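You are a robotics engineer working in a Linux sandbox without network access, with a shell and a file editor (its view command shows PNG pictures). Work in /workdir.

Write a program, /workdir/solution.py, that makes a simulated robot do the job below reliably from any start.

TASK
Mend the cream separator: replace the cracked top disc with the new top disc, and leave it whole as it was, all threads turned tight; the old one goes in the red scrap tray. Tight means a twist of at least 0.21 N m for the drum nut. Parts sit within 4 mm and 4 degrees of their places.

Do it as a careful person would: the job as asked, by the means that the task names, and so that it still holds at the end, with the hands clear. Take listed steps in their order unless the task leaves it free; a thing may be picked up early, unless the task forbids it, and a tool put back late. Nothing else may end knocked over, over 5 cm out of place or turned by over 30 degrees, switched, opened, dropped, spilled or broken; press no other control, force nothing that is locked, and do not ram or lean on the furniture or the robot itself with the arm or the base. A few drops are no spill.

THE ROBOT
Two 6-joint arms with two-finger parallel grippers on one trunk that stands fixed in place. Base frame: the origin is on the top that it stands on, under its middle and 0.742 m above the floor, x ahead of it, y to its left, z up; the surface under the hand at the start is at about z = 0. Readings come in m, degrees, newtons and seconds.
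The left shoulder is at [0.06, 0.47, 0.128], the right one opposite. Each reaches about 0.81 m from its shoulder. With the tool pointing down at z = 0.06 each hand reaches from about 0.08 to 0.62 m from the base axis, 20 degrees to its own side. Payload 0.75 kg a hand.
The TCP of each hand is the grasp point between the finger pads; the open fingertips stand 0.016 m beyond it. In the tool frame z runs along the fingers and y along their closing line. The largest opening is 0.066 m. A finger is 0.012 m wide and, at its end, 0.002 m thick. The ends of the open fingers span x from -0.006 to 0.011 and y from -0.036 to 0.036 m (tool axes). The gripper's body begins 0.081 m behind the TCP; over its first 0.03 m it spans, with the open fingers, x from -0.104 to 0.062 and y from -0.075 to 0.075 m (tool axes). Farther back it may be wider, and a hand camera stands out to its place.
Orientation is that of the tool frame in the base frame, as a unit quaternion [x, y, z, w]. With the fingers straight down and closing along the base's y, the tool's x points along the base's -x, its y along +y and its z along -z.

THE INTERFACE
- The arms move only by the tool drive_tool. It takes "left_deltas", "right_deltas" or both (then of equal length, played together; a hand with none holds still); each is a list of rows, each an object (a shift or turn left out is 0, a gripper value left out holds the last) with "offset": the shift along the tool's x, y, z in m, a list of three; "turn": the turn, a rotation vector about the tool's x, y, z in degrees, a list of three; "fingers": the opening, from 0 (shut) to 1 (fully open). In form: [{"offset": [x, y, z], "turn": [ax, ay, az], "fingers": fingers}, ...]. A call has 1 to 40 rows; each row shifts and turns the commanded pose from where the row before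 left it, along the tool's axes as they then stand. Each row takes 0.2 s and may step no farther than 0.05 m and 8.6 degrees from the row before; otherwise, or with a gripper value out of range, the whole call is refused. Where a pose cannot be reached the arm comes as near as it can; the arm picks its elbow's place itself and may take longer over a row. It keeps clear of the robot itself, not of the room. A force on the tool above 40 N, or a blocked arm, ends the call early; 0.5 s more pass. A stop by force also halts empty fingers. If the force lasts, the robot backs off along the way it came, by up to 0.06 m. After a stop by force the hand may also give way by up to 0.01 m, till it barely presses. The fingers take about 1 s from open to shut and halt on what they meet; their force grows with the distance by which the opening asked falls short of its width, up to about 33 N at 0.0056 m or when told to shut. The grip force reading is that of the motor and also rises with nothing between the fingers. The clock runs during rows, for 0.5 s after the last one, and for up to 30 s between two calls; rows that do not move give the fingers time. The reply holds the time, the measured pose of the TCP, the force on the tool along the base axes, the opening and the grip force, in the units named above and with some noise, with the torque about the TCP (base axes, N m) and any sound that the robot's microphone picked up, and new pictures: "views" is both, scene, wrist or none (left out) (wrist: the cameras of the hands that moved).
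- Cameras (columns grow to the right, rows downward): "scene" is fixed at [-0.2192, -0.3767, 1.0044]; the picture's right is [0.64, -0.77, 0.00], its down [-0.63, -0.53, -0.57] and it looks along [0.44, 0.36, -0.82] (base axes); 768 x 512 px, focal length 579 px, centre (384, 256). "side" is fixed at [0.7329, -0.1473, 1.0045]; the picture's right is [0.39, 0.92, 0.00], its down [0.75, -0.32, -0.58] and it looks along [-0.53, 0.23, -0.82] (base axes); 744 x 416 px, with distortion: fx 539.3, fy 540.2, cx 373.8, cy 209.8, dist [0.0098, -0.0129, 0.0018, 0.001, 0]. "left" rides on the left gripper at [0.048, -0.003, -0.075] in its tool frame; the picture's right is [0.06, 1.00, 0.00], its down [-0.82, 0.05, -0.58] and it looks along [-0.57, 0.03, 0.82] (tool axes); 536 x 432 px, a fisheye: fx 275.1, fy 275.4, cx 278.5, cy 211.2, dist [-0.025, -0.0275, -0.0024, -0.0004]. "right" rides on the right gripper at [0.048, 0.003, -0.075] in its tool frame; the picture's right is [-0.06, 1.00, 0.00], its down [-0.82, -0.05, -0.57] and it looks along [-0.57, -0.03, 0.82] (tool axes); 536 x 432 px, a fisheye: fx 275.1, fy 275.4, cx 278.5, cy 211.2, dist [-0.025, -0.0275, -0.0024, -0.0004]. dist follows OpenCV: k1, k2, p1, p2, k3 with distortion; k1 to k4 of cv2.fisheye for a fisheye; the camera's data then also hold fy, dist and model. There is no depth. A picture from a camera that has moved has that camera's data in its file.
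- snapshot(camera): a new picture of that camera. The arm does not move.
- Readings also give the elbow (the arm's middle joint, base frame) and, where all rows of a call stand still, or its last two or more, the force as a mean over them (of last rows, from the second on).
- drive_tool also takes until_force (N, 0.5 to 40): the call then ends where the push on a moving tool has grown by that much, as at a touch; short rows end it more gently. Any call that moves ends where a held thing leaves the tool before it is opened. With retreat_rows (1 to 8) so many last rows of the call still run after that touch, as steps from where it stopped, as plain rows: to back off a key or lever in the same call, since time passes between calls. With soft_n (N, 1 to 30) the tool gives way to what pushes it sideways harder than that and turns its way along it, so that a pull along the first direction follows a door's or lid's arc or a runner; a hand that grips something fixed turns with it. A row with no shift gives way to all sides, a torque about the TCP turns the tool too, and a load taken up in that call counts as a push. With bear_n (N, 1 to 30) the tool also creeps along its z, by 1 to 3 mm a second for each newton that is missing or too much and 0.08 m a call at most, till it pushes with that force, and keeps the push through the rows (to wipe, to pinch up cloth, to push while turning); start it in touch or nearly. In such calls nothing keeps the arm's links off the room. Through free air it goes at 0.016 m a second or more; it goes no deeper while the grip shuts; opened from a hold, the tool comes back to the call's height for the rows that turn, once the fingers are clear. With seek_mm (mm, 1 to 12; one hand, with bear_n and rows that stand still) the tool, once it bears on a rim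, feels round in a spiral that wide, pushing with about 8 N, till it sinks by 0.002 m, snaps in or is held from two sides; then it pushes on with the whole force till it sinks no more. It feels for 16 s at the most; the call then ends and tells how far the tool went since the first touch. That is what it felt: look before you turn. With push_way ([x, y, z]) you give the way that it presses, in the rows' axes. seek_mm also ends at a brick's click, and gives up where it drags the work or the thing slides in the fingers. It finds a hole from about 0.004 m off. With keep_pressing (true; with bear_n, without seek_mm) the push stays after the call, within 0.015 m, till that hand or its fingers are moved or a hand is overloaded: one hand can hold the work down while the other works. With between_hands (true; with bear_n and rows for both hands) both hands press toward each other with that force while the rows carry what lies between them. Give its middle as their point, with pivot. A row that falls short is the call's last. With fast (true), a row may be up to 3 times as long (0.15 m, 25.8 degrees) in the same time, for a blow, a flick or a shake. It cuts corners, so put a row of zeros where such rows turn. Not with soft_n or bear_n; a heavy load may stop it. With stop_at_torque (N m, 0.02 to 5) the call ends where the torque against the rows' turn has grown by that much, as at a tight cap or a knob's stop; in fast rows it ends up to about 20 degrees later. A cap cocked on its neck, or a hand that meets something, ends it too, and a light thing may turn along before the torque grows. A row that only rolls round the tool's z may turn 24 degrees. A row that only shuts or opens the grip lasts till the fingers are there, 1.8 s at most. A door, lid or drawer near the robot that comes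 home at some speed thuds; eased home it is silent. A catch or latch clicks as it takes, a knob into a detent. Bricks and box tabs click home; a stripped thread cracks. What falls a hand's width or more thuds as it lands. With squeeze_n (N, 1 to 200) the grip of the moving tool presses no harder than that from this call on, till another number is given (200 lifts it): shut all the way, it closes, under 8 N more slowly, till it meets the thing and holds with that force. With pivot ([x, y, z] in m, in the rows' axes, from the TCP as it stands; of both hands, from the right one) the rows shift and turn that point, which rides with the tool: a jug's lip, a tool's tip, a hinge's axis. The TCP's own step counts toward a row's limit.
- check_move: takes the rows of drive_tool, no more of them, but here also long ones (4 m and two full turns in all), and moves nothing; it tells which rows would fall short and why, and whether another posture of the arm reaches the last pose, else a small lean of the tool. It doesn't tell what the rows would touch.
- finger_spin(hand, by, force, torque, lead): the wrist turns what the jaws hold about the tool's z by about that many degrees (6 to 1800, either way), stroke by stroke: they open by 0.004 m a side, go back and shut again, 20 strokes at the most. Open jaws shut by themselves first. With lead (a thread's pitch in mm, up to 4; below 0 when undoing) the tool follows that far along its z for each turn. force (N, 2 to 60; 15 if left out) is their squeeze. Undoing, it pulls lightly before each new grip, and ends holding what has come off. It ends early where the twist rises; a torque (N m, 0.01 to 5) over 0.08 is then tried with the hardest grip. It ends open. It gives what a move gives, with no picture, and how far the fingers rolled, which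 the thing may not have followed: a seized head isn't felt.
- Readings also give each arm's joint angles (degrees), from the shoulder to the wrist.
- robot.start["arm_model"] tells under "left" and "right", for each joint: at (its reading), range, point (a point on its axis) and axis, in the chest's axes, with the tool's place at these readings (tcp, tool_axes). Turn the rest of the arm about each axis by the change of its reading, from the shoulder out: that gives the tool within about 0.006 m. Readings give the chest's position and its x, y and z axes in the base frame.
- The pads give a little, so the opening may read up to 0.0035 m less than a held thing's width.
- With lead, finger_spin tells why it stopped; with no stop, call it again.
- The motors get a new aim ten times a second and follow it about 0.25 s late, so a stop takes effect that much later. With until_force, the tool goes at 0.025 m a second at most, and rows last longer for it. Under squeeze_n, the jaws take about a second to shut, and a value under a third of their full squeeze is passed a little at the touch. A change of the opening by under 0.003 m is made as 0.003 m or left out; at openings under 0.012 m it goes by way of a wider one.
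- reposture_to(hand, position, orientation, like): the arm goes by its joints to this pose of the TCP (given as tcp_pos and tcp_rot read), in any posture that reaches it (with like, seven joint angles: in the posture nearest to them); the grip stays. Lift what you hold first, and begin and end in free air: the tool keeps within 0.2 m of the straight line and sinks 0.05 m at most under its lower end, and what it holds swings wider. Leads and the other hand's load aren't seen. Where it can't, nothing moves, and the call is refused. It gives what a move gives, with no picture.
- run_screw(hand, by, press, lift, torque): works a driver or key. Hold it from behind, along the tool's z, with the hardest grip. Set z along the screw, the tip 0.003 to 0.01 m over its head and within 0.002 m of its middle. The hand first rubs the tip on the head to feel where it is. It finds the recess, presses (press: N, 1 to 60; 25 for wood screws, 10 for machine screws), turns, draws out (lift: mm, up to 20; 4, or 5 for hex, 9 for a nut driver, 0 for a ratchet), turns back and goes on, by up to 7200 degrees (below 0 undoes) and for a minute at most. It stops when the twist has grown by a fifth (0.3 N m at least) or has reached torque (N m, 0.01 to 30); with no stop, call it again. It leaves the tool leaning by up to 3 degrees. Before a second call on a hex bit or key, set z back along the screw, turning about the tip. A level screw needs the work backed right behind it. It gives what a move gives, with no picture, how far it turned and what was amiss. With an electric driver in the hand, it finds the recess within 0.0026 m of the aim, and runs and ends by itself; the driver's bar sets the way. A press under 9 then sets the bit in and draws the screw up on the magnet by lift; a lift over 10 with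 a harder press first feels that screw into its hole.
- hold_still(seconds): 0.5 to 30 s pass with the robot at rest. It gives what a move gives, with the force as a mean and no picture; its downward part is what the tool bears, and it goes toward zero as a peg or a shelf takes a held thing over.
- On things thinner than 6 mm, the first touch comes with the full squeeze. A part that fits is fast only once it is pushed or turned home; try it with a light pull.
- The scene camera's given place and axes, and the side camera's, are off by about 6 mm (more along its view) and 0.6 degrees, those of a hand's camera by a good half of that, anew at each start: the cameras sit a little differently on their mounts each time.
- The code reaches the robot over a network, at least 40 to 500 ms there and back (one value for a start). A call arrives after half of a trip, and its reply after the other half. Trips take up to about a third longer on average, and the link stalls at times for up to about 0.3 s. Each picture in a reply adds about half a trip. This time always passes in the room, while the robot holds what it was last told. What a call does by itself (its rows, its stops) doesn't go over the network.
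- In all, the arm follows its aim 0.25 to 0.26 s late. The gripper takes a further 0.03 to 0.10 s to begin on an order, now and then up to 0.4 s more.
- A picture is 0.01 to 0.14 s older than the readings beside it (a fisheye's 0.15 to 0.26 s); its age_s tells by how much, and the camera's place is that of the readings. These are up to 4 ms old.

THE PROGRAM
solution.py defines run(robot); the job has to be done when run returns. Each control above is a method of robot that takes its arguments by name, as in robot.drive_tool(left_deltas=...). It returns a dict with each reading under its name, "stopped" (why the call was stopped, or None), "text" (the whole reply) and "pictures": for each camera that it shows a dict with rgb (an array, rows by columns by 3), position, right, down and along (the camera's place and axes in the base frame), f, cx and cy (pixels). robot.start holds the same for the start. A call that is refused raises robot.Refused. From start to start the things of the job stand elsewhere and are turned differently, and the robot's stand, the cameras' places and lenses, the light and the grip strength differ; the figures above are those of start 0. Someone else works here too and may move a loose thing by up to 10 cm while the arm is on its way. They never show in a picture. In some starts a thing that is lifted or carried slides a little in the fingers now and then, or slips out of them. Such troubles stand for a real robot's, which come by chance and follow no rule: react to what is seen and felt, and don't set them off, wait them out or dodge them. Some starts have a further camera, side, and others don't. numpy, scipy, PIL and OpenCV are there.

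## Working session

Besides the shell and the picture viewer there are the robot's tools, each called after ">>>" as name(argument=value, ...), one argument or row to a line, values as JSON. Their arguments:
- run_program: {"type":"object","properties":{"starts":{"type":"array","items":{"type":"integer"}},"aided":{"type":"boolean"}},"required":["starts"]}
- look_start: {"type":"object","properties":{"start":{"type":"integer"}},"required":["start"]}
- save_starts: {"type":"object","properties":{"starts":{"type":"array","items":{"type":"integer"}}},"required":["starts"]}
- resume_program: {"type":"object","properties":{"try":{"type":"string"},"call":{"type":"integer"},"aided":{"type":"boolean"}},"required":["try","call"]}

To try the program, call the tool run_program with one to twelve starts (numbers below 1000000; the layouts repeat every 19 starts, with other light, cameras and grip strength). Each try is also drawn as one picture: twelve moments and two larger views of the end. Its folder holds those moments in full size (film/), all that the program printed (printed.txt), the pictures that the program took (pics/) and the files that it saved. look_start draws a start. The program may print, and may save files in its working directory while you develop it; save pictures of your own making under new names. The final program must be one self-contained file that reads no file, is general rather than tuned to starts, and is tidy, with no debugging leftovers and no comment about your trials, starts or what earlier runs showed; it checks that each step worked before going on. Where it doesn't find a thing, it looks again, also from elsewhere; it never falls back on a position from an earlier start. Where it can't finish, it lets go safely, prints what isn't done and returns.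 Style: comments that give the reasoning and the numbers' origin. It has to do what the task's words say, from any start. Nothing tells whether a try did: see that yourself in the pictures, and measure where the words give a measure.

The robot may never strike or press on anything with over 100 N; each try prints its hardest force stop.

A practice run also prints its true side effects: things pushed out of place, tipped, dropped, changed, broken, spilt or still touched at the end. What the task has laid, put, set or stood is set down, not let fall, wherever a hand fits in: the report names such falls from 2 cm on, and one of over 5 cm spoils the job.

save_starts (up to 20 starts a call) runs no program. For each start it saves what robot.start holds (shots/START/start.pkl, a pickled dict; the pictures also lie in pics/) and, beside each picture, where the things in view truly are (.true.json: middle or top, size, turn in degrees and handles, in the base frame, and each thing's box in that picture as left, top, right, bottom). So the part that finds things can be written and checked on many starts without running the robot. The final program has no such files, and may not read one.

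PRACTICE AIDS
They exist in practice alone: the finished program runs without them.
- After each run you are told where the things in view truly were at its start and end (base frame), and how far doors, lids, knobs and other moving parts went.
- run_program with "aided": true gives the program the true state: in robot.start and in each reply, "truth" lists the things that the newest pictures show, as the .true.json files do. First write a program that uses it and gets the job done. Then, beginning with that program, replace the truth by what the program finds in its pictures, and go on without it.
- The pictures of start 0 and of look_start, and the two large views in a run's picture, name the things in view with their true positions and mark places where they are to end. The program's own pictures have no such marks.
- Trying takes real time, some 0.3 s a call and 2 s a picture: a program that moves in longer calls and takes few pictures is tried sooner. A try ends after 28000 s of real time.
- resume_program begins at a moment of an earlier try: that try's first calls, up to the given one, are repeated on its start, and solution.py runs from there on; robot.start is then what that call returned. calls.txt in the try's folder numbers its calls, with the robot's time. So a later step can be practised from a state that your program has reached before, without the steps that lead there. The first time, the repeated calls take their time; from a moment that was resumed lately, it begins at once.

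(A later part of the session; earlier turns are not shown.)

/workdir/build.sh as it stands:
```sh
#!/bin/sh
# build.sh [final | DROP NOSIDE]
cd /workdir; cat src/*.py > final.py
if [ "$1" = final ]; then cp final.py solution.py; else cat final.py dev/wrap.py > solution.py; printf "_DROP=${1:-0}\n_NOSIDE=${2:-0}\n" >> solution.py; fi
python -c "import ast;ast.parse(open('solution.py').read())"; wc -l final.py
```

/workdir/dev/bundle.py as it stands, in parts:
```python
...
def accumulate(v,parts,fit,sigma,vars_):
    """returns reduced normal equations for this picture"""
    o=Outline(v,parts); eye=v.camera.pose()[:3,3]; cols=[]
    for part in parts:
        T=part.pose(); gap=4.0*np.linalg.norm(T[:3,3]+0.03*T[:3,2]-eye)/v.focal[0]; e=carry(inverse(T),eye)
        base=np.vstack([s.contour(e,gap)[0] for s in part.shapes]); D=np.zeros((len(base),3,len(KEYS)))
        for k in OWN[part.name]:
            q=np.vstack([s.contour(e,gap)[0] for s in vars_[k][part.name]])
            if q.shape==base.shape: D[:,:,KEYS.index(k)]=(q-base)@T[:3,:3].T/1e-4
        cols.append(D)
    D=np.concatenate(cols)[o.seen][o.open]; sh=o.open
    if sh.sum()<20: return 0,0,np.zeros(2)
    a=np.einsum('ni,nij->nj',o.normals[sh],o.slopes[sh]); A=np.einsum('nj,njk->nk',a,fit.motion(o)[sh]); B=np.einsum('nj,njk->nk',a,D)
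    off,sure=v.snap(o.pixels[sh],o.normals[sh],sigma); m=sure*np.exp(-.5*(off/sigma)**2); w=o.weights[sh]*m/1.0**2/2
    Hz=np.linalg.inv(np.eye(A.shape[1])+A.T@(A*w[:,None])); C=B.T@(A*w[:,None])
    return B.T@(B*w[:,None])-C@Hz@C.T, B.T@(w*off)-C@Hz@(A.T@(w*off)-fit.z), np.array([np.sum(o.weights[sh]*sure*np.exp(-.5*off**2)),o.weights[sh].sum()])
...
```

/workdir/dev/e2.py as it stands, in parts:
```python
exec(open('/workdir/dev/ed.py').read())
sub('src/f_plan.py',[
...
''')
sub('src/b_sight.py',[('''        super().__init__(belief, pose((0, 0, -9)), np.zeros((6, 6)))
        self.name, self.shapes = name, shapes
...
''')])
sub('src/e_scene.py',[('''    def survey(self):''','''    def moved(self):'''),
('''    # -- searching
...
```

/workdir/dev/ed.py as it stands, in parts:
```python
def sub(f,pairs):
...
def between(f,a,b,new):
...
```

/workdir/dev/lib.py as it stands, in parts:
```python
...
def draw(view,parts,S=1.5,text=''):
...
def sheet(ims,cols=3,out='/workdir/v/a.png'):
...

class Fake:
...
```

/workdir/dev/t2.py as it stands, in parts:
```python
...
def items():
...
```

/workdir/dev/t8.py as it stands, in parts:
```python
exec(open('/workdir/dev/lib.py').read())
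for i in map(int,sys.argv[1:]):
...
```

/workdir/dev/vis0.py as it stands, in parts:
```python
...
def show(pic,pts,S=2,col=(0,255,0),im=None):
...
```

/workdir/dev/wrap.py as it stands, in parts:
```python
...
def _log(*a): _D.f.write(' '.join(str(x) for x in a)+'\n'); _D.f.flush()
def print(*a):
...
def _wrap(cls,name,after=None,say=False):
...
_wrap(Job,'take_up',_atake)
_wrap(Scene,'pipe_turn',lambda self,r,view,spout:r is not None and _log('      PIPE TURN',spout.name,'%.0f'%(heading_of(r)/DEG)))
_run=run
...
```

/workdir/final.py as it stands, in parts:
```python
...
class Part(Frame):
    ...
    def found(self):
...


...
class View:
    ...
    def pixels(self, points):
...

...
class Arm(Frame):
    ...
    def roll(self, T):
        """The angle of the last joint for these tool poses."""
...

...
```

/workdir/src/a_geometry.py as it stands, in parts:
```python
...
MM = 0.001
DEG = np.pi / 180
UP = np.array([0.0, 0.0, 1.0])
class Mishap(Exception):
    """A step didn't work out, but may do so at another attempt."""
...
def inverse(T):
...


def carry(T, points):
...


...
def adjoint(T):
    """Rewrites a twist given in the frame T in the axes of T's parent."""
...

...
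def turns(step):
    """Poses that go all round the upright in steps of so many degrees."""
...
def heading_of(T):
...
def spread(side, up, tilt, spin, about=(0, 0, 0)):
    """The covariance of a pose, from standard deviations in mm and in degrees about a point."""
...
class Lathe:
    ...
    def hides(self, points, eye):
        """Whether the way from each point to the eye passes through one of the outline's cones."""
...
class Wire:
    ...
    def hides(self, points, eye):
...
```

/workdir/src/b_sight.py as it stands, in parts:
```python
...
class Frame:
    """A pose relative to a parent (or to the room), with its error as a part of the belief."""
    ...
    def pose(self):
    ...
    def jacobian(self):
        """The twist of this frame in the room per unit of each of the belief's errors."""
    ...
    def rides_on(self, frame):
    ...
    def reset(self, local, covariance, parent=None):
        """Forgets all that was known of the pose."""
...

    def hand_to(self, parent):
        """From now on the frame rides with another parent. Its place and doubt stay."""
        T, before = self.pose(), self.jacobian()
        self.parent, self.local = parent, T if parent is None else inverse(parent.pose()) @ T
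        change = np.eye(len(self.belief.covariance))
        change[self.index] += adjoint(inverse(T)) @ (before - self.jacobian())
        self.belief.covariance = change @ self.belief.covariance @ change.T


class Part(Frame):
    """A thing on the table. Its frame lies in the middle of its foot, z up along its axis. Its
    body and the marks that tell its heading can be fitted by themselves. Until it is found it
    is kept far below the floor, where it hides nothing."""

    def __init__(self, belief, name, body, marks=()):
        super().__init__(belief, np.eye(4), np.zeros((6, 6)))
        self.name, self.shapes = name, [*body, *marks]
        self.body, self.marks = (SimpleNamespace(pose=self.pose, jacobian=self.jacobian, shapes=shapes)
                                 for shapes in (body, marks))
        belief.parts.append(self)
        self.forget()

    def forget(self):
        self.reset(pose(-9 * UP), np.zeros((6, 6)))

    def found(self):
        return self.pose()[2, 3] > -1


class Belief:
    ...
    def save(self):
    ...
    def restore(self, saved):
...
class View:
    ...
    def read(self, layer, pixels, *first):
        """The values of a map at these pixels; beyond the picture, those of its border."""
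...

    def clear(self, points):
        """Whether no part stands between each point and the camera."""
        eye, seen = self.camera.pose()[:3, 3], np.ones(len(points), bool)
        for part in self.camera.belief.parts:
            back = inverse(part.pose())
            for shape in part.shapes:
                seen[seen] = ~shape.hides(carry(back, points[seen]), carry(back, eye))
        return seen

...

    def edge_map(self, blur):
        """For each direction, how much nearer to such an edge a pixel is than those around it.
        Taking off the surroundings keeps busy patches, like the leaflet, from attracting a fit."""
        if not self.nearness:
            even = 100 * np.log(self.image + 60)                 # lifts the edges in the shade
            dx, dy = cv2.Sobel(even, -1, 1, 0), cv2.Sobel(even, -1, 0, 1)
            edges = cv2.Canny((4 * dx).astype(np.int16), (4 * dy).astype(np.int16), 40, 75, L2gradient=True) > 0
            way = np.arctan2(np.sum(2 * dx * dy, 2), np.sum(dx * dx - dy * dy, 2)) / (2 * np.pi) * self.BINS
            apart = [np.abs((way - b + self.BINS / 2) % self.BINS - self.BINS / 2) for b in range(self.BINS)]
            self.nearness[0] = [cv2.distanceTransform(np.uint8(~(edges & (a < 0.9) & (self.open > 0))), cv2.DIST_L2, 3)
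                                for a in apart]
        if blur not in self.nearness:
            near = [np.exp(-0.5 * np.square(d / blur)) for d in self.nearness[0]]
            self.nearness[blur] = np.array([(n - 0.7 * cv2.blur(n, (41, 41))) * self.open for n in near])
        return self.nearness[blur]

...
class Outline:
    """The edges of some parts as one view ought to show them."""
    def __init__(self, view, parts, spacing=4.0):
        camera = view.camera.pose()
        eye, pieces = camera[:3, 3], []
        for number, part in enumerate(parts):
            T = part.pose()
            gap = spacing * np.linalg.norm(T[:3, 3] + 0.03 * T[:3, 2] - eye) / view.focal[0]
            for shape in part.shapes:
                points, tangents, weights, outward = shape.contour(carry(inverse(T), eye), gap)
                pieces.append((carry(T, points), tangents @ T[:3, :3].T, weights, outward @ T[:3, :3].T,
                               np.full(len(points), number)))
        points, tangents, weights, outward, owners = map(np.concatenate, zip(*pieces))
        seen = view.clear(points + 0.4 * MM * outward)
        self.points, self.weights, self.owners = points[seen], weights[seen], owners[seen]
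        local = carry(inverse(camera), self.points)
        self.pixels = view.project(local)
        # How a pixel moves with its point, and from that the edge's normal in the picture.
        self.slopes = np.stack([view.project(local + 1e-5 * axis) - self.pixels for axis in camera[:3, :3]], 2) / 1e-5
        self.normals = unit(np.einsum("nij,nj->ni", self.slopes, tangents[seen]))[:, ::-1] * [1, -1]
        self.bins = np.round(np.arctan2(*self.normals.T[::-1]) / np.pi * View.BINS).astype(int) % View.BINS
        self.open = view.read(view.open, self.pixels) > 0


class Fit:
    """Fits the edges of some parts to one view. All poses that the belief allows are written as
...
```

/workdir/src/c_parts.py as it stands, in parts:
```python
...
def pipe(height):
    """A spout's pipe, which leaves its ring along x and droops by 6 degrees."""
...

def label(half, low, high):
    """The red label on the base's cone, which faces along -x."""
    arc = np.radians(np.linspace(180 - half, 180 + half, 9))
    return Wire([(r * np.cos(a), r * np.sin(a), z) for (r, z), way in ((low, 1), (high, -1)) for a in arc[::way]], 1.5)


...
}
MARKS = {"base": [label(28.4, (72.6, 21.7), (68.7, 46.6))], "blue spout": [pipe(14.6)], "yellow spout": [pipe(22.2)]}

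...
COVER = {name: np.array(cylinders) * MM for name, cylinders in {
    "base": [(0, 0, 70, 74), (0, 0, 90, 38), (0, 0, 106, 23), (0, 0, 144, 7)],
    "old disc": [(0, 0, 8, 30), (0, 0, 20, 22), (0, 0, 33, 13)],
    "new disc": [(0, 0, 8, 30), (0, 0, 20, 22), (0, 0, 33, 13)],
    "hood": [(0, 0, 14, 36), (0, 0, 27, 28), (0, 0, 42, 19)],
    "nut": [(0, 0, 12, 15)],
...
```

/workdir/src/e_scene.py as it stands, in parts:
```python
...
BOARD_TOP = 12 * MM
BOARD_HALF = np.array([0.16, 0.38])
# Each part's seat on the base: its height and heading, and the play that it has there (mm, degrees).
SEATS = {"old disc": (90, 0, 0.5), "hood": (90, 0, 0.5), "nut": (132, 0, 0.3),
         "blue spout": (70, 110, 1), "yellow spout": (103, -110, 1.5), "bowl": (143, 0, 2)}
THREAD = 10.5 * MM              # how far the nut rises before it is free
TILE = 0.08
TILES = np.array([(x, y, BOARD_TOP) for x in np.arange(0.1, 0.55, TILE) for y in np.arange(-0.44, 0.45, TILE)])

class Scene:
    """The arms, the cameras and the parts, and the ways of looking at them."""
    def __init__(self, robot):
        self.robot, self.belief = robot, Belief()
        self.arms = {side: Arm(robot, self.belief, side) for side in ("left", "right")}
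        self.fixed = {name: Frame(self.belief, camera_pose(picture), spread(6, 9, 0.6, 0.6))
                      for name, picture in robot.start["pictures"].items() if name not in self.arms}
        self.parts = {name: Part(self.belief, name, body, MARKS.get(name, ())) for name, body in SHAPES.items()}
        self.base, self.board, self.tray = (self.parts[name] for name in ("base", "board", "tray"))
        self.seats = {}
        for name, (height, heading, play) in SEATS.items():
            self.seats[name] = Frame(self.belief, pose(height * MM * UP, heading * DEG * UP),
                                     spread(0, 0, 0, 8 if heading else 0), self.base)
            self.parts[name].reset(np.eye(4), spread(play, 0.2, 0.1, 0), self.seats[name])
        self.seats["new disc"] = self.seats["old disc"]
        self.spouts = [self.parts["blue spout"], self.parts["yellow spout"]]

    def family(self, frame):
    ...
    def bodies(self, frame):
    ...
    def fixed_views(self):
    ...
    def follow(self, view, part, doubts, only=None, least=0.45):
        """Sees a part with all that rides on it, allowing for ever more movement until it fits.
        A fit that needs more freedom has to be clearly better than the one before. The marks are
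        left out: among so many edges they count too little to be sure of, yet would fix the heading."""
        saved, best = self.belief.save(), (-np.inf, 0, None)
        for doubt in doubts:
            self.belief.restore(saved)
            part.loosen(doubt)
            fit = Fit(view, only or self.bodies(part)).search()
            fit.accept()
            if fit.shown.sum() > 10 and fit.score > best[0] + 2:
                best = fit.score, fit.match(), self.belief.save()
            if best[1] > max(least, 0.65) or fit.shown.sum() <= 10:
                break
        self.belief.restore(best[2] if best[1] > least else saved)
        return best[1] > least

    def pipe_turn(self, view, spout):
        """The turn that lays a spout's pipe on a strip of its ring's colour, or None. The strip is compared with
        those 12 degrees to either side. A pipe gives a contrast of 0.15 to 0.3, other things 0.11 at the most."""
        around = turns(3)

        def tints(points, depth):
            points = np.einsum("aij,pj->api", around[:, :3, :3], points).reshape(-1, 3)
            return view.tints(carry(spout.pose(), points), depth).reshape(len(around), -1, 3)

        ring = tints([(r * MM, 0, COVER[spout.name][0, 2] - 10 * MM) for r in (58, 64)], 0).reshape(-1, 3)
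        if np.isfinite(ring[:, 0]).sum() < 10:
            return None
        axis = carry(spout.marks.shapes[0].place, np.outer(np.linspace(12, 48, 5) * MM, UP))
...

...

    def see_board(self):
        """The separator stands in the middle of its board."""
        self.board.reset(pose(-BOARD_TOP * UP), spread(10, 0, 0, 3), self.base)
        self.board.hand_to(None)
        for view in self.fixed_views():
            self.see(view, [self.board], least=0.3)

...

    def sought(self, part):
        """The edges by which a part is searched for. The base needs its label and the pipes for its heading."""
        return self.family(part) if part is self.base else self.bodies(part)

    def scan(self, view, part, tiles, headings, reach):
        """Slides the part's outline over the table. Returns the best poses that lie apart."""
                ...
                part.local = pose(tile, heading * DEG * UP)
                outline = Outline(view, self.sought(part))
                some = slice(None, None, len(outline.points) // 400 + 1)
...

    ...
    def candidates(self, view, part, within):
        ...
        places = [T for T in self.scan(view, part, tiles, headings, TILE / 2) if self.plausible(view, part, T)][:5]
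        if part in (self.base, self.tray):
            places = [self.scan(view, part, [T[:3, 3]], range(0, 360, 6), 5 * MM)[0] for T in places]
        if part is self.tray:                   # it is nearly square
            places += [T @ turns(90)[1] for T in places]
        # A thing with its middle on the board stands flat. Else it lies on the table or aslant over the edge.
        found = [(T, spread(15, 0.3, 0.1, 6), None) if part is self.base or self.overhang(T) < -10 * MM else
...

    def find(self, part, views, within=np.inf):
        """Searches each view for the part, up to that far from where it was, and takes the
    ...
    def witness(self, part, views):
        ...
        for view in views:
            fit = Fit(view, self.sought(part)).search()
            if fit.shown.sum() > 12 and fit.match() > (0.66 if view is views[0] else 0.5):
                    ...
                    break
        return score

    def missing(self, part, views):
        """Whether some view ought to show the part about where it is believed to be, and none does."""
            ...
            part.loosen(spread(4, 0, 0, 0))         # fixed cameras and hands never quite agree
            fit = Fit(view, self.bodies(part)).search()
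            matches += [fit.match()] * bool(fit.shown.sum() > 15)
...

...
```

View /workdir/v/a.png

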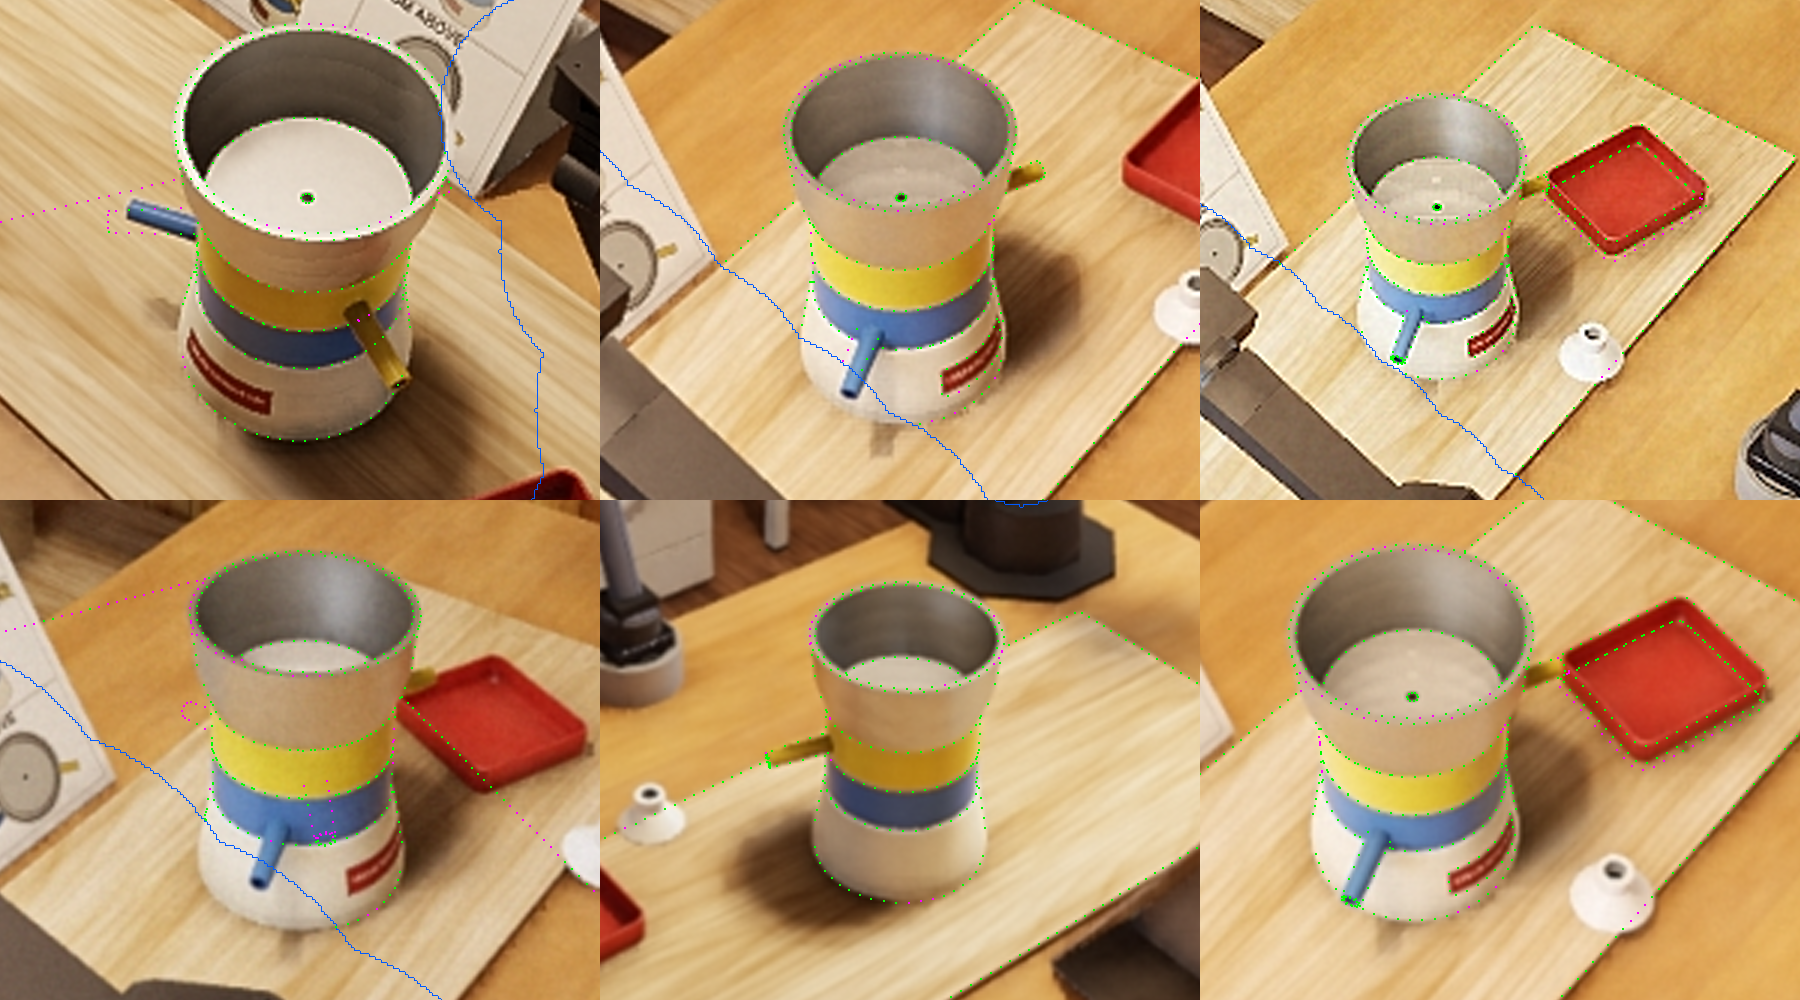

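```bash
cd /workdir; cat > /tmp/ed3.py <<'E'
exec(open('/workdir/dev/ed.py').read())
between('src/c_parts.py','def label(','DISC = ','')
sub('src/c_parts.py',[('''MARKS = {"base": [label(28.4, (72.6, 21.7), (68.7, 46.6))], "blue spout": [pipe(14.6)], "yellow spout": [pipe(22.2)]}''',
'''PIPES = {"blue spout": [pipe(14.6)], "yellow spout": [pipe(22.2)]}''')])
sub('src/b_sight.py',[
('''Its
    body and the marks that tell its heading can be fitted by themselves. Until it is found it
    is kept far below the floor, where it hides nothing."""

    def __init__(self, belief, name, body, marks=()):''','''Its
    body and its pipe, if any, can be fitted by themselves. Until it is found it is kept far
    below the floor, where it hides nothing."""

    def __init__(self, belief, name, body, pipes=()):'''),
('[*body, *marks]','[*body, *pipes]'),
('''        self.body, self.marks = (SimpleNamespace(pose=self.pose, jacobian=self.jacobian, shapes=shapes)
                                 for shapes in (body, marks))''','''        self.body, self.pipe = (SimpleNamespace(pose=self.pose, jacobian=self.jacobian, shapes=shapes)
                                for shapes in (body, pipes))'''),
('''    def hand_to(self, parent):
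        """From now on the frame rides with another parent. Its place and doubt stay."""
        T, before = self.pose(), self.jacobian()
        self.parent, self.local = parent, T if parent is None else inverse(parent.pose()) @ T
        change = np.eye(len(self.belief.covariance))
        change[self.index] += adjoint(inverse(T)) @ (before - self.jacobian())
''','''    def hand_to(self, parent, turn=np.eye(4)):
        """From now on the frame rides with this parent, turned in itself if asked. Its place and doubt stay."""
        T, before = self.pose() @ turn, self.jacobian()
        self.parent, self.local = parent, T if parent is None else inverse(parent.pose()) @ T
        change = np.eye(len(self.belief.covariance))
        change[self.index] += adjoint(inverse(T)) @ (before - self.jacobian())
'''),
])
sub('src/e_scene.py',[
('MARKS.get','PIPES.get'),
('''# Each part's seat on the base: its height and heading, and the play that it has there (mm, degrees).
SEATS = {"old disc": (90, 0, 0.5), "hood": (90, 0, 0.5), "nut": (132, 0, 0.3),
         "blue spout": (70, 110, 1), "yellow spout": (103, -110, 1.5), "bowl": (143, 0, 2)}''',
'''# Each part's seat on the base: its height in mm and its heading in degrees.
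SEATS = {"old disc": (90, 0), "hood": (90, 0), "nut": (132, 0), "blue spout": (70, 110), "yellow spout": (103, -110), "bowl": (143, 0)}'''),
('''        for name, (height, heading, play) in SEATS.items():
            self.seats[name] = Frame(self.belief, pose(height * MM * UP, heading * DEG * UP),
                                     spread(0, 0, 0, 8 if heading else 0), self.base)
            self.parts[name].reset(np.eye(4), spread(play, 0.2, 0.1, 0), self.seats[name])
''','''        for name, (height, heading) in SEATS.items():
            self.seats[name] = Frame(self.belief, pose(height * MM * UP, heading * DEG * UP), spread(0, 0, 0, 0.7), self.base)
            self.parts[name].reset(np.eye(4), spread(0.7, 0.2, 0.1, 0), self.seats[name])
'''),
('The marks are\n        left out: among so many edges they count too little to be sure of, yet would fix the heading.','The pipes are\n        left out: among so many edges they count too little to be sure of, yet would fix the heading.'),
('''    def sought(self, part):
        """The edges by which a part is searched for. The base needs its label and the pipes for its heading."""
        return self.family(part) if part is self.base else self.bodies(part)

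''',''),
('Outline(view, self.sought(part))','Outline(view, self.bodies(part))'),
('Fit(view, self.sought(part))','Fit(view, self.bodies(part))'),
('''        if part in (self.base, self.tray):
            places = [self.scan(view, part, [T[:3, 3]], range(0, 360, 6), 5 * MM)[0] for T in places]
        if part is self.tray:                   # it is nearly square
            places += [T @ turns(90)[1] for T in places]
''','''        if part is self.tray:                   # it is nearly square, so it may fit crosswise too
            places = [self.scan(view, part, [T[:3, 3]], range(0, 180, 5), 5 * MM)[0] for T in places]
            places += [T @ turns(90)[1] for T in places]
'''),
('''                    break
        return score
''','''                    return 0
        return score if part is not self.base or self.orient(views) else 0
'''),
])
between('src/e_scene.py','    def pipe_turn(self','    def see_board','''    def pipe_contrast(self, view, spout):
        """For each of the turns ALL_ROUND, how much more the pipe's strip in the picture has the
        colour of its ring than the strips 12 degrees to either side."""
        def tints(points, depth):
            points = np.einsum("aij,pj->api", ALL_ROUND[:, :3, :3], points).reshape(-1, 3)
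            return view.tints(carry(spout.pose(), points), depth)

        ring = tints([(r * MM, 0, COVER[spout.name][0, 2] - 10 * MM) for r in (58, 64)], 0)
        if np.isfinite(ring[:, 0]).sum() < 10:
            return np.zeros(len(ALL_ROUND))
        axis = carry(spout.pipe.shapes[0].place, np.outer(np.linspace(12, 48, 5) * MM, UP))
        unlike = np.linalg.norm(tints(axis, 14 * MM) - np.nanmedian(ring, 0), axis=1).reshape(len(ALL_ROUND), -1)
        contrast = np.minimum(np.roll(unlike, 4, 0), np.roll(unlike, -4, 0)) - unlike
        return np.nan_to_num(np.clip(contrast, -0.3, 0.3)).mean(1)

    def see_pipes(self, view):
        """A spout's ring fits however it is turned, so its heading is found from its pipe alone:
        by its edges where it is believed to be, or else by its colour and then by its edges."""
        for spout in self.spouts:
            if self.follow(view, spout, [0, spread(0, 0, 0, 5)], [spout.pipe], least=0.7):
                continue
            saved, contrast = self.belief.save(), self.pipe_contrast(view, spout)
            if contrast.max() > PIPE_CONTRAST:
                turn = ALL_ROUND[contrast.argmax()]
                spout.hand_to(spout.parent, turn)
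                if not self.follow(view, spout, [spread(0, 0, 0, 5)], [spout.pipe], least=0.6):
                    self.belief.restore(saved)
                elif abs(heading_of(turn)) > 15 * DEG:
                    raise Mishap(f"the {spout.name} points another way")

    def orient(self, views):
        """Turns the separator so that the pipes on it lie where their colours show. Returns whether they do."""
        contrasts = [self.pipe_contrast(view, spout) for view in views for spout in self.spouts if spout.rides_on(self.base)]
        if contrasts:
            self.base.hand_to(None, ALL_ROUND[np.argmax(sum(contrasts))])
        return not contrasts or np.max(sum(contrasts)) > PIPE_CONTRAST

''')
sub('src/e_scene.py',[('''TILE = 0.08
''','''ALL_ROUND = turns(3)
PIPE_CONTRAST = 0.12            # of colour: a pipe gives 0.15 to 0.3, other things 0.11 at the most
TILE = 0.08
'''),
('''        self.board.reset(pose(-BOARD_TOP * UP), spread(10, 0, 0, 3), self.base)
        self.board.hand_to(None)
''','''        self.board.reset(pose(-BOARD_TOP * UP), spread(10, 0, 0, 3), self.base)
        self.board.hand_to(None)
''')])
sub('dev/wrap.py',[('''_wrap(Scene,'pipe_turn',lambda self,r,view,spout:r is not None and _log('      PIPE TURN',spout.name,'%.0f'%(heading_of(r)/DEG)))''',
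'''_wrap(Scene,'pipe_contrast',lambda self,r,view,spout:r is not None and r.max()>0.1 and _log('      PIPE TURN',spout.name,3*r.argmax(),'%.2f'%r.max()))''')])
E
python /tmp/ed3.py; ./build.sh; export OMP_NUM_THREADS=1 OPENBLAS_NUM_THREADS=1; (python dev/t8.py 1003 2011 3057 4120 5555 6001 7777 8123 9042 10101 -21212 -32323 -43434 -54545 -65656 -76767 -87878 -98989 -123456 -654321 > /tmp/a.txt 2>&1 & python dev/t8.py 21212 32323 43434 54545 65656 76767 87878 98989 123456 654321 -1003 -2011 -3057 -4120 -5555 -6001 -7777 -8123 -9042 -10101 > /tmp/b.txt 2>&1; wait); cat /tmp/a.txt /tmp/b.txt | sed 's/np.float64//g; s/ True//g; s/new disc/nd/; s/  */ /g'
```

```text
1575 final.py
1003 18s base [-4. 3. -0.] yaw 0.0 | tray [-4. 7. -0.] yaw 89.7 | nd [-3. 3. -1.] yaw -0.2 seats [(109.8), (-109.5)]
2011 18s base [-2. -0. -0.] yaw -0.1 | tray [-3. -7. -0.] yaw -90.0 | nd [-2. -5. 0.] yaw -1.1 seats [(109.7), (-109.9)]
3057 17s base [1. 7. 0.] yaw -0.3 | tray [-1. 9. -0.] yaw 89.8 | nd [ 1. 8. -0.] yaw 3.2 seats [(109.6), (-110.3)]
4120 16s base [-3. 7. -0.] yaw -0.2 | tray [-5. 5. -0.] yaw 89.6 | nd [-4. 8. 2.] yaw 3.8 seats [(109.7), (-110.2)]
5555 17s base [1. 9. 0.] yaw 0.2 | tray [ 2. 6. -0.] yaw -89.3 | nd [ 1. 9. -0.] yaw -0.5 seats [(110.1), (-109.8)]
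6001 18s base [2. 1. 0.] yaw 0.1 | tray [ 2. -4. -0.] yaw 89.8 | nd [ 2. -3. 1.] yaw 3.0 seats [(110.1), (-110.0)]
7777 16s base [-0. 4. -0.] yaw -0.1 | tray [-0. 7. -0.] yaw 89.7 | nd [ 1. 3. -0.] yaw -0.1 seats [(109.8), (-109.9)]
8123 19s base [ 2. 4. -0.] yaw -0.7 | tray [-2. 2. -0.] yaw -25.8 | nd [2. 3. 0.] yaw -2.6 seats [(109.2), (-110.1)]
9042 18s base [ 1. 4. -0.] yaw -0.2 | tray [ 0. -2. -0.] yaw -89.0 | nd [ 1. 1. -1.] yaw 0.0 seats [(109.7), (-109.9)]
10101 19s base [-4. 0. 0.] yaw 0.1 | tray [-4. -3. -0.] yaw 89.7 | nd [-4. -2. -0.] yaw 0.1 seats [(110.1), (-109.7)]
-21212 8s base False yaw 0.0 | tray False yaw 0.0 | nd [-3. 26. -0.] yaw -0.4 seats [(110.0), (-110.0)]
-32323 7s base False yaw 0.0 | tray False yaw 0.0 | nd False yaw 0.0 seats [(110.0), (-110.0)]
-43434 10s base [-4. -4. -0.] yaw -0.3 | tray [-7. -3. -0.] yaw 89.6 | nd [-3. -6. -1.] yaw 0.1 seats [(109.5), (-110.1)]
-54545 9s base False yaw 0.0 | tray False yaw 0.0 | nd [-45. -19. -1.] yaw -0.0 seats [(110.0), (-110.0)]
-65656 9s base False yaw 0.0 | tray False yaw 0.0 | nd [-12. -35. -1.] yaw 0.5 seats [(110.0), (-110.0)]
-76767 9s base [-3. -3. -0.] yaw 0.4 | tray [-0. -7. -0.] yaw -89.4 | nd [-1. -4. -1.] yaw 0.0 seats [(110.2), (-109.5)]
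-87878 7s base False yaw 0.0 | tray False yaw 0.0 | nd [-46. -33. -1.] yaw 0.0 seats [(110.0), (-110.0)]
-98989 8s base [ 7. 9. -0.] yaw 0.2 | tray False yaw 0.0 | nd False yaw 0.0 seats [(110.1), (-109.7)]
-123456 8s base False yaw 0.0 | tray False yaw 0.0 | nd False yaw 0.0 seats [(110.0), (-110.0)]
-654321 10s base [-5. 5. -0.] yaw -0.0 | tray [-8. 1. -0.] yaw 89.6 | nd [-6. 1. -1.] yaw 0.0 seats [(110.3), (-110.2)]
21212 20s base [ 1. -1. -0.] yaw -0.2 | tray [ 0. -8. -0.] yaw -89.6 | nd [ 5. -5. 1.] yaw -3.3 seats [(109.9), (-110.1)]
32323 16s base [3. 2. 0.] yaw -0.2 | tray [ 3. 4. -0.] yaw 89.7 | nd [ 4. 0. -0.] yaw -0.6 seats [(109.8), (-109.8)]
43434 17s base [-1. -6. 0.] yaw 0.0 | tray [-5. -9. -0.] yaw 90.0 | nd [ -2. -10. 2.] yaw -0.3 seats [(110.3), (-110.3)]
54545 14s base False yaw 0.0 | tray False yaw 0.0 | nd [-36. -15. -1.] yaw -0.5 seats [(110.0), (-110.0)]
65656 14s base False yaw 0.0 | tray False yaw 0.0 | nd [-10. -30. -2.] yaw -1.6 seats [(110.0), (-110.0)]
76767 17s base [ 3. -3. -0.] yaw 0.0 | tray [ 3. -7. -0.] yaw -89.8 | nd [ 4. -4. -0.] yaw -0.6 seats [(110.0), (-110.0)]
87878 17s base [14. 1. -0.] yaw 0.9 | tray [16. 3. -0.] yaw 73.5 | nd [15. -1. -1.] yaw -0.8 seats [(110.4), (-109.1)]
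98989 17s base [ 5. 5. -0.] yaw 0.2 | tray [ 2. 10. 0.] yaw -89.7 | nd [ 6. 4. -1.] yaw 0.0 seats [(110.0), (-109.7)]
123456 18s base [10. -0. 0.] yaw 0.2 | tray [11. -0. -0.] yaw -89.4 | nd [11. -2. -0.] yaw 1.7 seats [(110.4), (-109.9)]
654321 20s base [-3. -5. -0.] yaw -0.1 | tray [-5. -8. -0.] yaw 89.9 | nd [-3. -7. -0.] yaw 0.5 seats [(110.1), (-110.3)]
-1003 9s base False yaw 0.0 | tray False yaw 0.0 | nd False yaw 0.0 seats [(110.0), (-110.0)]
-2011 10s base [-2. -1. -0.] yaw -0.1 | tray [-4. -5. -0.] yaw 89.9 | nd [-1. 2. -7.] yaw -0.0 seats [(109.8), (-110.1)]
-3057 10s base [-7. 8. -0.] yaw -0.7 | tray [-9. 13. -0.] yaw 89.8 | nd [-7. 9. -1.] yaw 0.0 seats [(109.0), (-110.4)]
-4120 7s base False yaw 0.0 | tray False yaw 0.0 | nd False yaw 0.0 seats [(110.0), (-110.0)]
-5555 8s base False yaw 0.0 | tray False yaw 0.0 | nd False yaw 0.0 seats [(110.0), (-110.0)]
-6001 10s base [-2. -2. -0.] yaw -0.5 | tray [-3. -6. -0.] yaw 90.0 | nd [-1. -4. -1.] yaw 0.0 seats [(109.7), (-110.3)]
-7777 8s base [-4. 12. -0.] yaw 0.2 | tray False yaw 0.0 | nd [-4. 11. -1.] yaw 0.0 seats [(110.0), (-109.5)]
-8123 9s base [-4. 2. -0.] yaw 0.2 | tray [-1. -1. -0.] yaw -25.5 | nd [ 0. 1. -2.] yaw 0.0 seats [(110.0), (-109.4)]
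-9042 7s base False yaw 0.0 | tray False yaw 0.0 | nd [-82. 60. -0.] yaw 0.1 seats [(110.0), (-110.0)]
-10101 8s base [ 8. 4. -0.] yaw -0.1 | tray [ 6. 6. -0.] yaw 88.1 | nd [ 8. 3. -1.] yaw 0.0 seats [(109.8), (-110.2)]
```

```bash
cd /workdir; export OMP_NUM_THREADS=1 OPENBLAS_NUM_THREADS=1; cat > /tmp/q.py <<'E'
exec(open('/workdir/dev/lib.py').read())
ims=[]
old=Scene.orient
def o(self,views):
    C=[self.pipe_contrast(v,p) for v in views for p in self.spouts]
    print('   contrasts',[(3*int(c.argmax()),round(float(c.max()),2)) for c in C]); 
    r=old(self,views)
    if len(ims)%2==0 and self.first:
        self.first=False
        for v in self.fixed_views():
            im=draw(v,[p for p in self.belief.parts if p.found()],3); c=(v.pixels(self.base.pose()[:3,3]+[0,0,0.1])*3).astype(int)
            ims.append(im[max(c[1]-250,0):c[1]+250,max(c[0]-220,0):c[0]+220])
    return r
Scene.orient=o
for i in (54545,65656,21212,9042):
    r=Fake(i); s=Scene(r); s.first=True; print(i,s.find(s.base,s.fixed_views()))
sheet(ims[::2]+ims[1::2],len(ims)//2)
E
python /tmp/q.py | sed 's/np.float64//g'
```

```text
   contrasts [(354, 0.07), (138, 0.03), (345, 0.03), (342, 0.02)]
   contrasts [(354, 0.07), (354, 0.03), (345, 0.04), (342, 0.02)]
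   contrasts [(345, 0.03), (345, 0.01), (3, 0.07), (345, 0.03)]
   contrasts [(9, 0.01), (276, 0.02), (3, 0.05), (345, 0.03)]
   contrasts [(345, 0.03), (345, 0.01), (354, 0.08), (345, 0.02)]
   contrasts [(9, 0.01), (345, 0.02), (357, 0.08), (141, 0.02)]
54545 False
   contrasts [(357, 0.06), (237, 0.01), (348, 0.02), (279, 0.03)]
   contrasts [(357, 0.07), (237, 0.01), (348, 0.02), (345, 0.02)]
   contrasts [(357, 0.06), (237, 0.01), (354, 0.03), (279, 0.04)]
   contrasts [(354, 0.03), (345, 0.02), (3, 0.08), (237, 0.01)]
   contrasts [(354, 0.02), (345, 0.01), (357, 0.11), (303, 0.01)]
   contrasts [(354, 0.03), (159, 0.02), (357, 0.08), (237, 0.01)]
65656 False
   contrasts [(108, 0.01), (357, 0.08), (63, 0.02), (0, 0.3)]
   contrasts [(63, 0.02), (0, 0.3), (108, 0.01), (357, 0.08)]
   contrasts [(66, 0.02), (0, 0.3), (108, 0.01), (357, 0.07)]
   contrasts [(129, 0.01), (0, 0.3), (150, 0.02), (357, 0.09)]
21212 True
   contrasts [(354, 0.02), (357, 0.06), (3, 0.03), (3, 0.3)]
   contrasts [(348, 0.02), (357, 0.06), (9, 0.02), (3, 0.3)]
   contrasts [(135, 0.02), (357, 0.06), (3, 0.04), (0, 0.3)]
   contrasts [(345, 0.02), (357, 0.06), (9, 0.02), (3, 0.3)]
   contrasts [(3, 0.02), (3, 0.3), (354, 0.02), (357, 0.06)]
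   contrasts [(66, 0.02), (3, 0.3), (135, 0.02), (357, 0.06)]
9042 True
```

View /workdir/v/a.png

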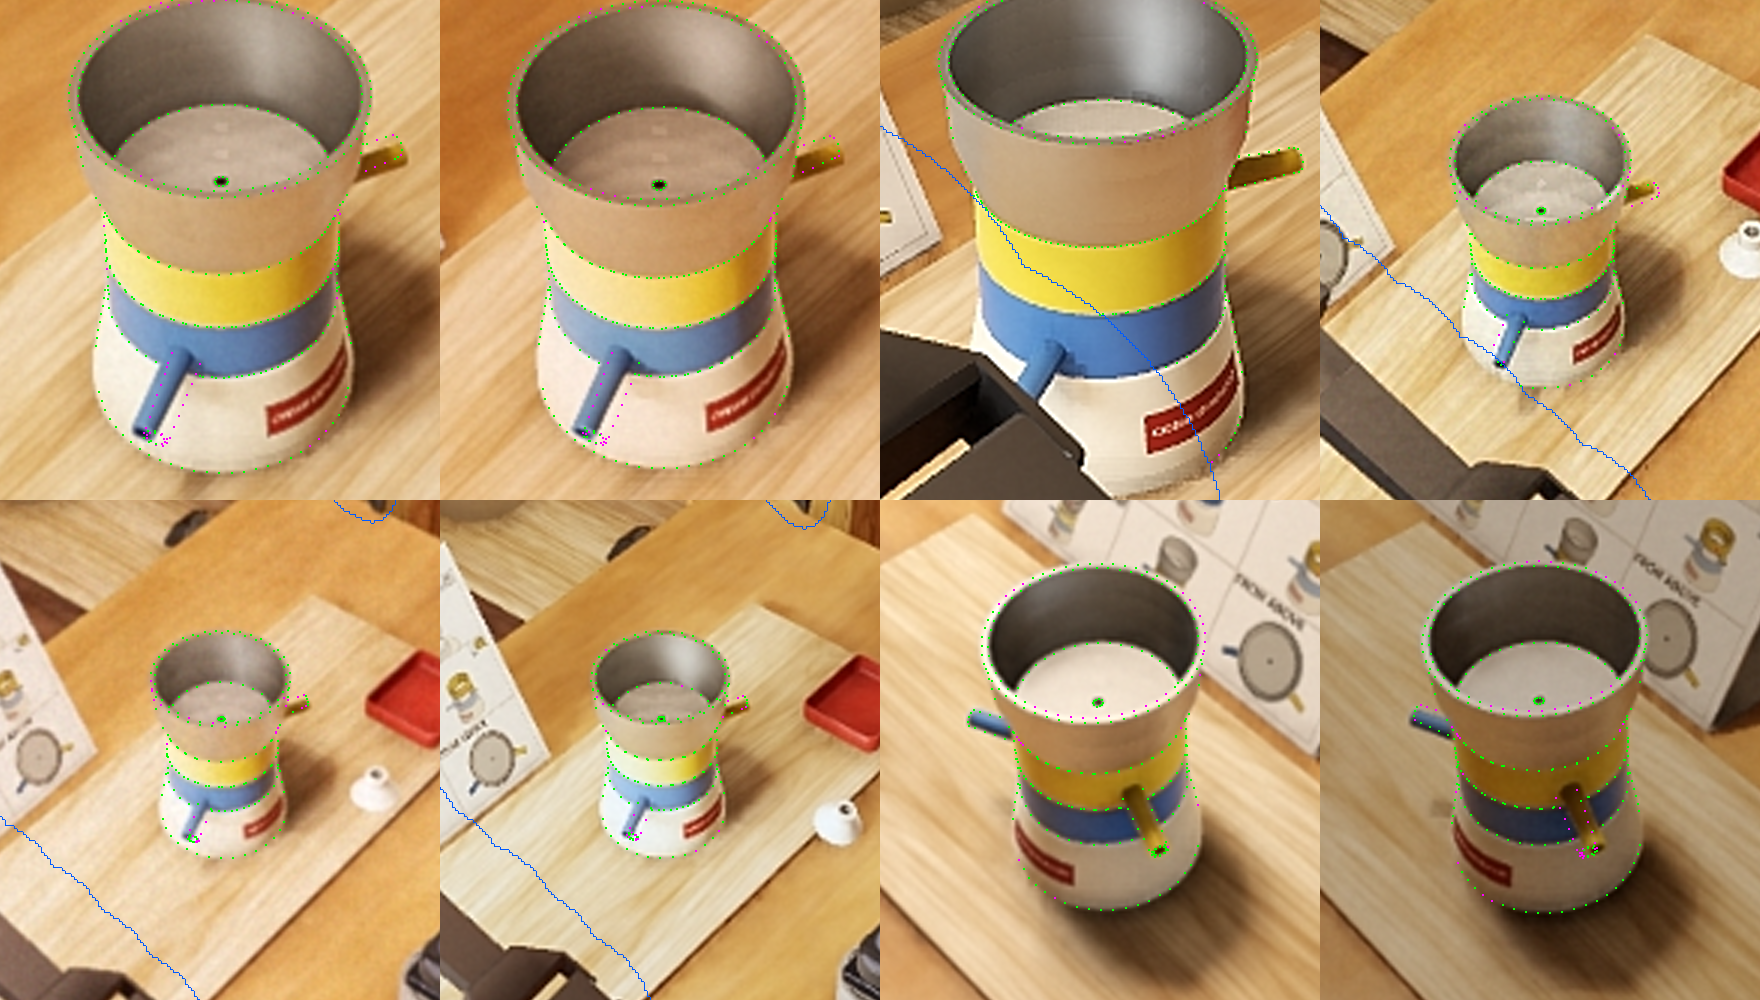

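```bash
cd /workdir; cat > /tmp/ed4.py <<'E'
exec(open('/workdir/dev/ed.py').read())
between('src/b_sight.py','    def clear(self','    def edge_map','''    def clear(self, points, parts):
        """Whether none of these parts stands between each point and the camera."""
        eye, seen = self.camera.pose()[:3, 3], np.ones(len(points), bool)
        for part in parts:
            back = inverse(part.pose())
            for shape in part.shapes:
                seen[seen] = ~shape.hides(carry(back, points[seen]), carry(back, eye))
        return seen

    def tints(self, points):
        """The colours at these points, whatever their brightness; NaN where a body hides them."""
        pixels = self.pixels(points)
        colours = np.log(self.read(self.image.transpose(2, 0, 1), pixels, slice(None)).T + 20)
        seen = self.clear(points, [part.body for part in self.camera.belief.parts]) & (self.read(self.open, pixels) > 0)
        return np.where(seen[:, None], colours - colours.mean(1)[:, None], np.nan)

''')
sub('src/b_sight.py',[('view.clear(points + 0.4 * MM * outward)','view.clear(points + 0.4 * MM * outward, view.camera.belief.parts)')])
sub('src/e_scene.py',[
('''        def tints(points, depth):
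            points = np.einsum("aij,pj->api", ALL_ROUND[:, :3, :3], points).reshape(-1, 3)
            return view.tints(carry(spout.pose(), points), depth)
''','''        def tints(points):
            return view.tints(np.vstack([carry(spout.pose() @ turn, points) for turn in ALL_ROUND]))
'''),
('for r in (58, 64)], 0)','for r in (58, 64)])'),('tints(axis, 14 * MM)','tints(axis)')])
E
python /tmp/ed4.py; ./build.sh; export OMP_NUM_THREADS=1 OPENBLAS_NUM_THREADS=1; cat > /tmp/q.py <<'E'
exec(open('/workdir/dev/lib.py').read())
old=Scene.orient; out=[]
def o(self,views):
    C=[self.pipe_contrast(v,p) for v in views for p in self.spouts]; t=sum(C); a=(np.arange(120)*3+180)%360-180
    out.append('%s sum %d:%.2f false %.2f'%([(int(a[c.argmax()]),round(float(c.max()),2)) for c in C],a[t.argmax()],t.max(),t[np.abs(a)>9].max())); return old(self,views)
Scene.orient=o
for i in map(int,sys.argv[1:]):
    r=Fake(i); s=Scene(r); out.clear(); print(i,s.find(s.base,s.fixed_views()),len(out),out[0] if out else '',flush=True)
E
(python /tmp/q.py 1003 2011 3057 4120 5555 6001 7777 8123 9042 10101 0 1 2 3 4 5 6 7 8 > /tmp/a.txt 2>&1 & python /tmp/q.py 21212 32323 43434 54545 65656 76767 87878 98989 123456 654321 9 10 11 12 13 14 15 16 17 18 > /tmp/b.txt 2>&1; wait); cat /tmp/a.txt /tmp/b.txt
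```

```text
1574 final.py
1003 True 6 [(3, 0.1), (-54, 0.02), (135, 0.02), (0, 0.29)] sum -3:0.33 false 0.03
2011 True 8 [(66, 0.02), (0, 0.3), (3, 0.1), (-6, 0.03)] sum 3:0.42 false 0.01
3057 True 5 [(3, 0.03), (3, 0.1), (-3, 0.22), (3, 0.18)] sum 3:0.43 false -0.00
4120 True 5 [(-12, 0.01), (129, 0.02), (123, 0.02), (0, 0.3)] sum -3:0.26 false 0.04
5555 True 6 [(90, 0.01), (0, 0.1), (60, 0.03), (0, 0.3)] sum -3:0.36 false 0.04
6001 True 3 [(3, 0.13), (0, 0.14), (-3, 0.16), (3, 0.21)] sum 0:0.53 false -0.00
7777 True 5 [(132, 0.03), (0, 0.29), (3, 0.09), (-6, 0.03)] sum -3:0.33 false 0.02
8123 True 4 [(57, 0.04), (0, 0.3), (3, 0.08), (117, 0.01)] sum -3:0.32 false -0.03
9042 True 6 [(-6, 0.02), (-3, 0.06), (3, 0.02), (3, 0.3)] sum -3:0.30 false 0.01
10101 True 4 [(156, 0.02), (-3, 0.24), (3, 0.1), (0, 0.18)] sum 0:0.44 false -0.05
0 True 3 [(-6, 0.03), (0, 0.3), (138, 0.09), (0, 0.24)] sum 3:0.52 false 0.02
1 False 3 [(-15, 0.03), (-6, 0.01), (-12, 0.03), (117, 0.02)] sum -6:0.01 false -0.01
2 True 5 [(-12, 0.03), (-3, 0.12), (6, 0.08), (3, 0.18)] sum -3:0.22 false -0.06
3 True 3 [(141, 0.02), (-3, 0.11), (156, 0.02), (0, 0.3)] sum -3:0.35 false 0.01
4 True 3 [(-6, 0.06), (-3, 0.1), (-6, 0.03), (3, 0.08)] sum -3:0.17 false 0.03
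5 True 6 [(-3, 0.11), (-123, 0.03), (9, 0.04), (0, 0.3)] sum 3:0.31 false 0.04
6 True 6 [(-6, 0.08), (-6, 0.09), (126, 0.02), (-3, 0.18)] sum -6:0.29 false 0.01
7 True 4 [(-6, 0.05), (3, 0.22), (-6, 0.03), (114, 0.01)] sum 3:0.19 false -0.02
8 True 3 [(63, 0.03), (-3, 0.3), (-12, 0.08), (0, 0.06)] sum -3:0.10 false 0.04
21212 True 4 [(108, 0.01), (-3, 0.08), (132, 0.02), (0, 0.3)] sum 0:0.36 false 0.01
32323 True 3 [(24, 0.04), (129, 0.04), (63, 0.02), (-3, 0.3)] sum -3:0.27 false 0.04
43434 True 4 [(3, 0.06), (-3, 0.06), (-3, 0.09), (0, 0.12)] sum -3:0.28 false 0.02
54545 False 6 [(-6, 0.07), (138, 0.03), (-15, 0.03), (-18, 0.02)] sum 3:0.03 false 0.02
65656 False 6 [(-3, 0.06), (-123, 0.01), (-12, 0.02), (-81, 0.03)] sum 3:0.04 false -0.01
76767 True 4 [(3, 0.17), (0, 0.3), (3, 0.15), (-3, 0.08)] sum 3:0.68 false 0.02
87878 True 8 [(-3, 0.05), (-30, 0.01), (78, 0.02), (-120, 0.02)] sum 3:0.04 false 0.01
98989 True 2 [(3, 0.05), (0, 0.3), (3, 0.13), (123, 0.02)] sum 3:0.49 false 0.03
123456 True 4 [(-3, 0.07), (3, 0.04), (3, 0.19), (-177, 0.13)] sum 3:0.25 false 0.12
654321 True 4 [(3, 0.13), (0, 0.17), (54, 0.03), (0, 0.3)] sum -3:0.40 false 0.01
9 True 3 [(150, 0.02), (-6, 0.11), (-3, 0.15), (3, 0.2)] sum 3:0.37 false -0.04
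10 True 7 [(-12, 0.09), (-3, 0.12), (9, 0.04), (0, 0.3)] sum 3:0.24 false 0.00
11 True 4 [(3, 0.08), (-6, 0.08), (60, 0.02), (-78, 0.01)] sum -6:0.16 false 0.01
12 True 6 [(3, 0.04), (-123, 0.03), (159, 0.02), (3, 0.3)] sum 3:0.32 false 0.02
13 True 4 [(132, 0.04), (0, 0.3), (-12, 0.05), (117, 0.02)] sum -3:0.11 false 0.04
14 True 6 [(-3, 0.11), (3, 0.08), (132, 0.08), (0, 0.3)] sum 3:0.48 false -0.02
15 True 4 [(3, 0.08), (-6, 0.01), (138, 0.05), (0, 0.3)] sum 3:0.38 false -0.01
16 True 6 [(-12, 0.06), (0, 0.18), (138, 0.02), (-3, 0.3)] sum 3:0.10 false 0.05
17 True 4 [(-15, 0.04), (0, 0.08), (-102, 0.05), (0, 0.13)] sum 0:0.12 false -0.02
18 False 4 [(54, 0.01), (-60, 0.02), (12, 0.01), (120, 0.01)] sum 12:0.03 false 0.03
```

```bash
cd /workdir; export OMP_NUM_THREADS=1 OPENBLAS_NUM_THREADS=1; cat > /tmp/q2.py <<'E'
exec(open('/workdir/dev/lib.py').read())
def o(self,views):
    view=views[0]; spout=self.spouts[0]
    def tints(points): return view.tints(np.vstack([carry(spout.pose() @ turn, points) for turn in ALL_ROUND]))
    ring=tints([(r * MM, 0, COVER[spout.name][0, 2] - 10 * MM) for r in (58, 64)]); print(np.isfinite(ring[:,0]).reshape(-1,2).sum(0),np.nanmedian(ring,0))
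    axis = carry(spout.pipe.shapes[0].place, np.outer(np.linspace(12, 48, 5) * MM, UP)); print(axis)
    t=tints(axis).reshape(120,5,3); u=np.linalg.norm(t-np.nanmedian(ring,0),axis=2)
    print(t[0]); print(np.roll(u,6,0)[:13].T.round(2)); sys.exit()
Scene.orient=o
r=Fake(54545); s=Scene(r); s.find(s.base,s.fixed_views())
E
python /tmp/q2.py
```

```text
[ 0 63] [-0.066 -0.012  0.1  ]
[[0.073 0.    0.013]
 [0.082 0.    0.012]
 [0.091 0.    0.011]
 [0.1   0.    0.01 ]
 [0.109 0.    0.009]]
[[-0.243 -0.006  0.25 ]
 [-0.223 -0.005  0.228]
 [-0.217  0.001  0.216]
 [-0.204  0.     0.204]
 [-0.194 -0.009  0.203]]
[[0.14 0.11 0.08 0.06 0.05 0.2  0.23 0.21 0.11 0.06 0.03 0.14 0.07]
 [0.18 0.18 0.18 0.18 0.03 0.15 0.2  0.07 0.25 0.28 0.3  0.31 0.32]
 [0.18 0.18 0.18 0.18 0.12 0.15 0.19 0.02 0.21 0.24 0.25 0.26 0.28]
 [0.21 0.2  0.2  0.19 0.17 0.1  0.17 0.13 0.21 0.22 0.23 0.23 0.23]
 [0.53 0.36 0.23 0.21 0.18 0.1  0.16 0.16 0.2  0.22 0.23 0.23 0.23]]
```

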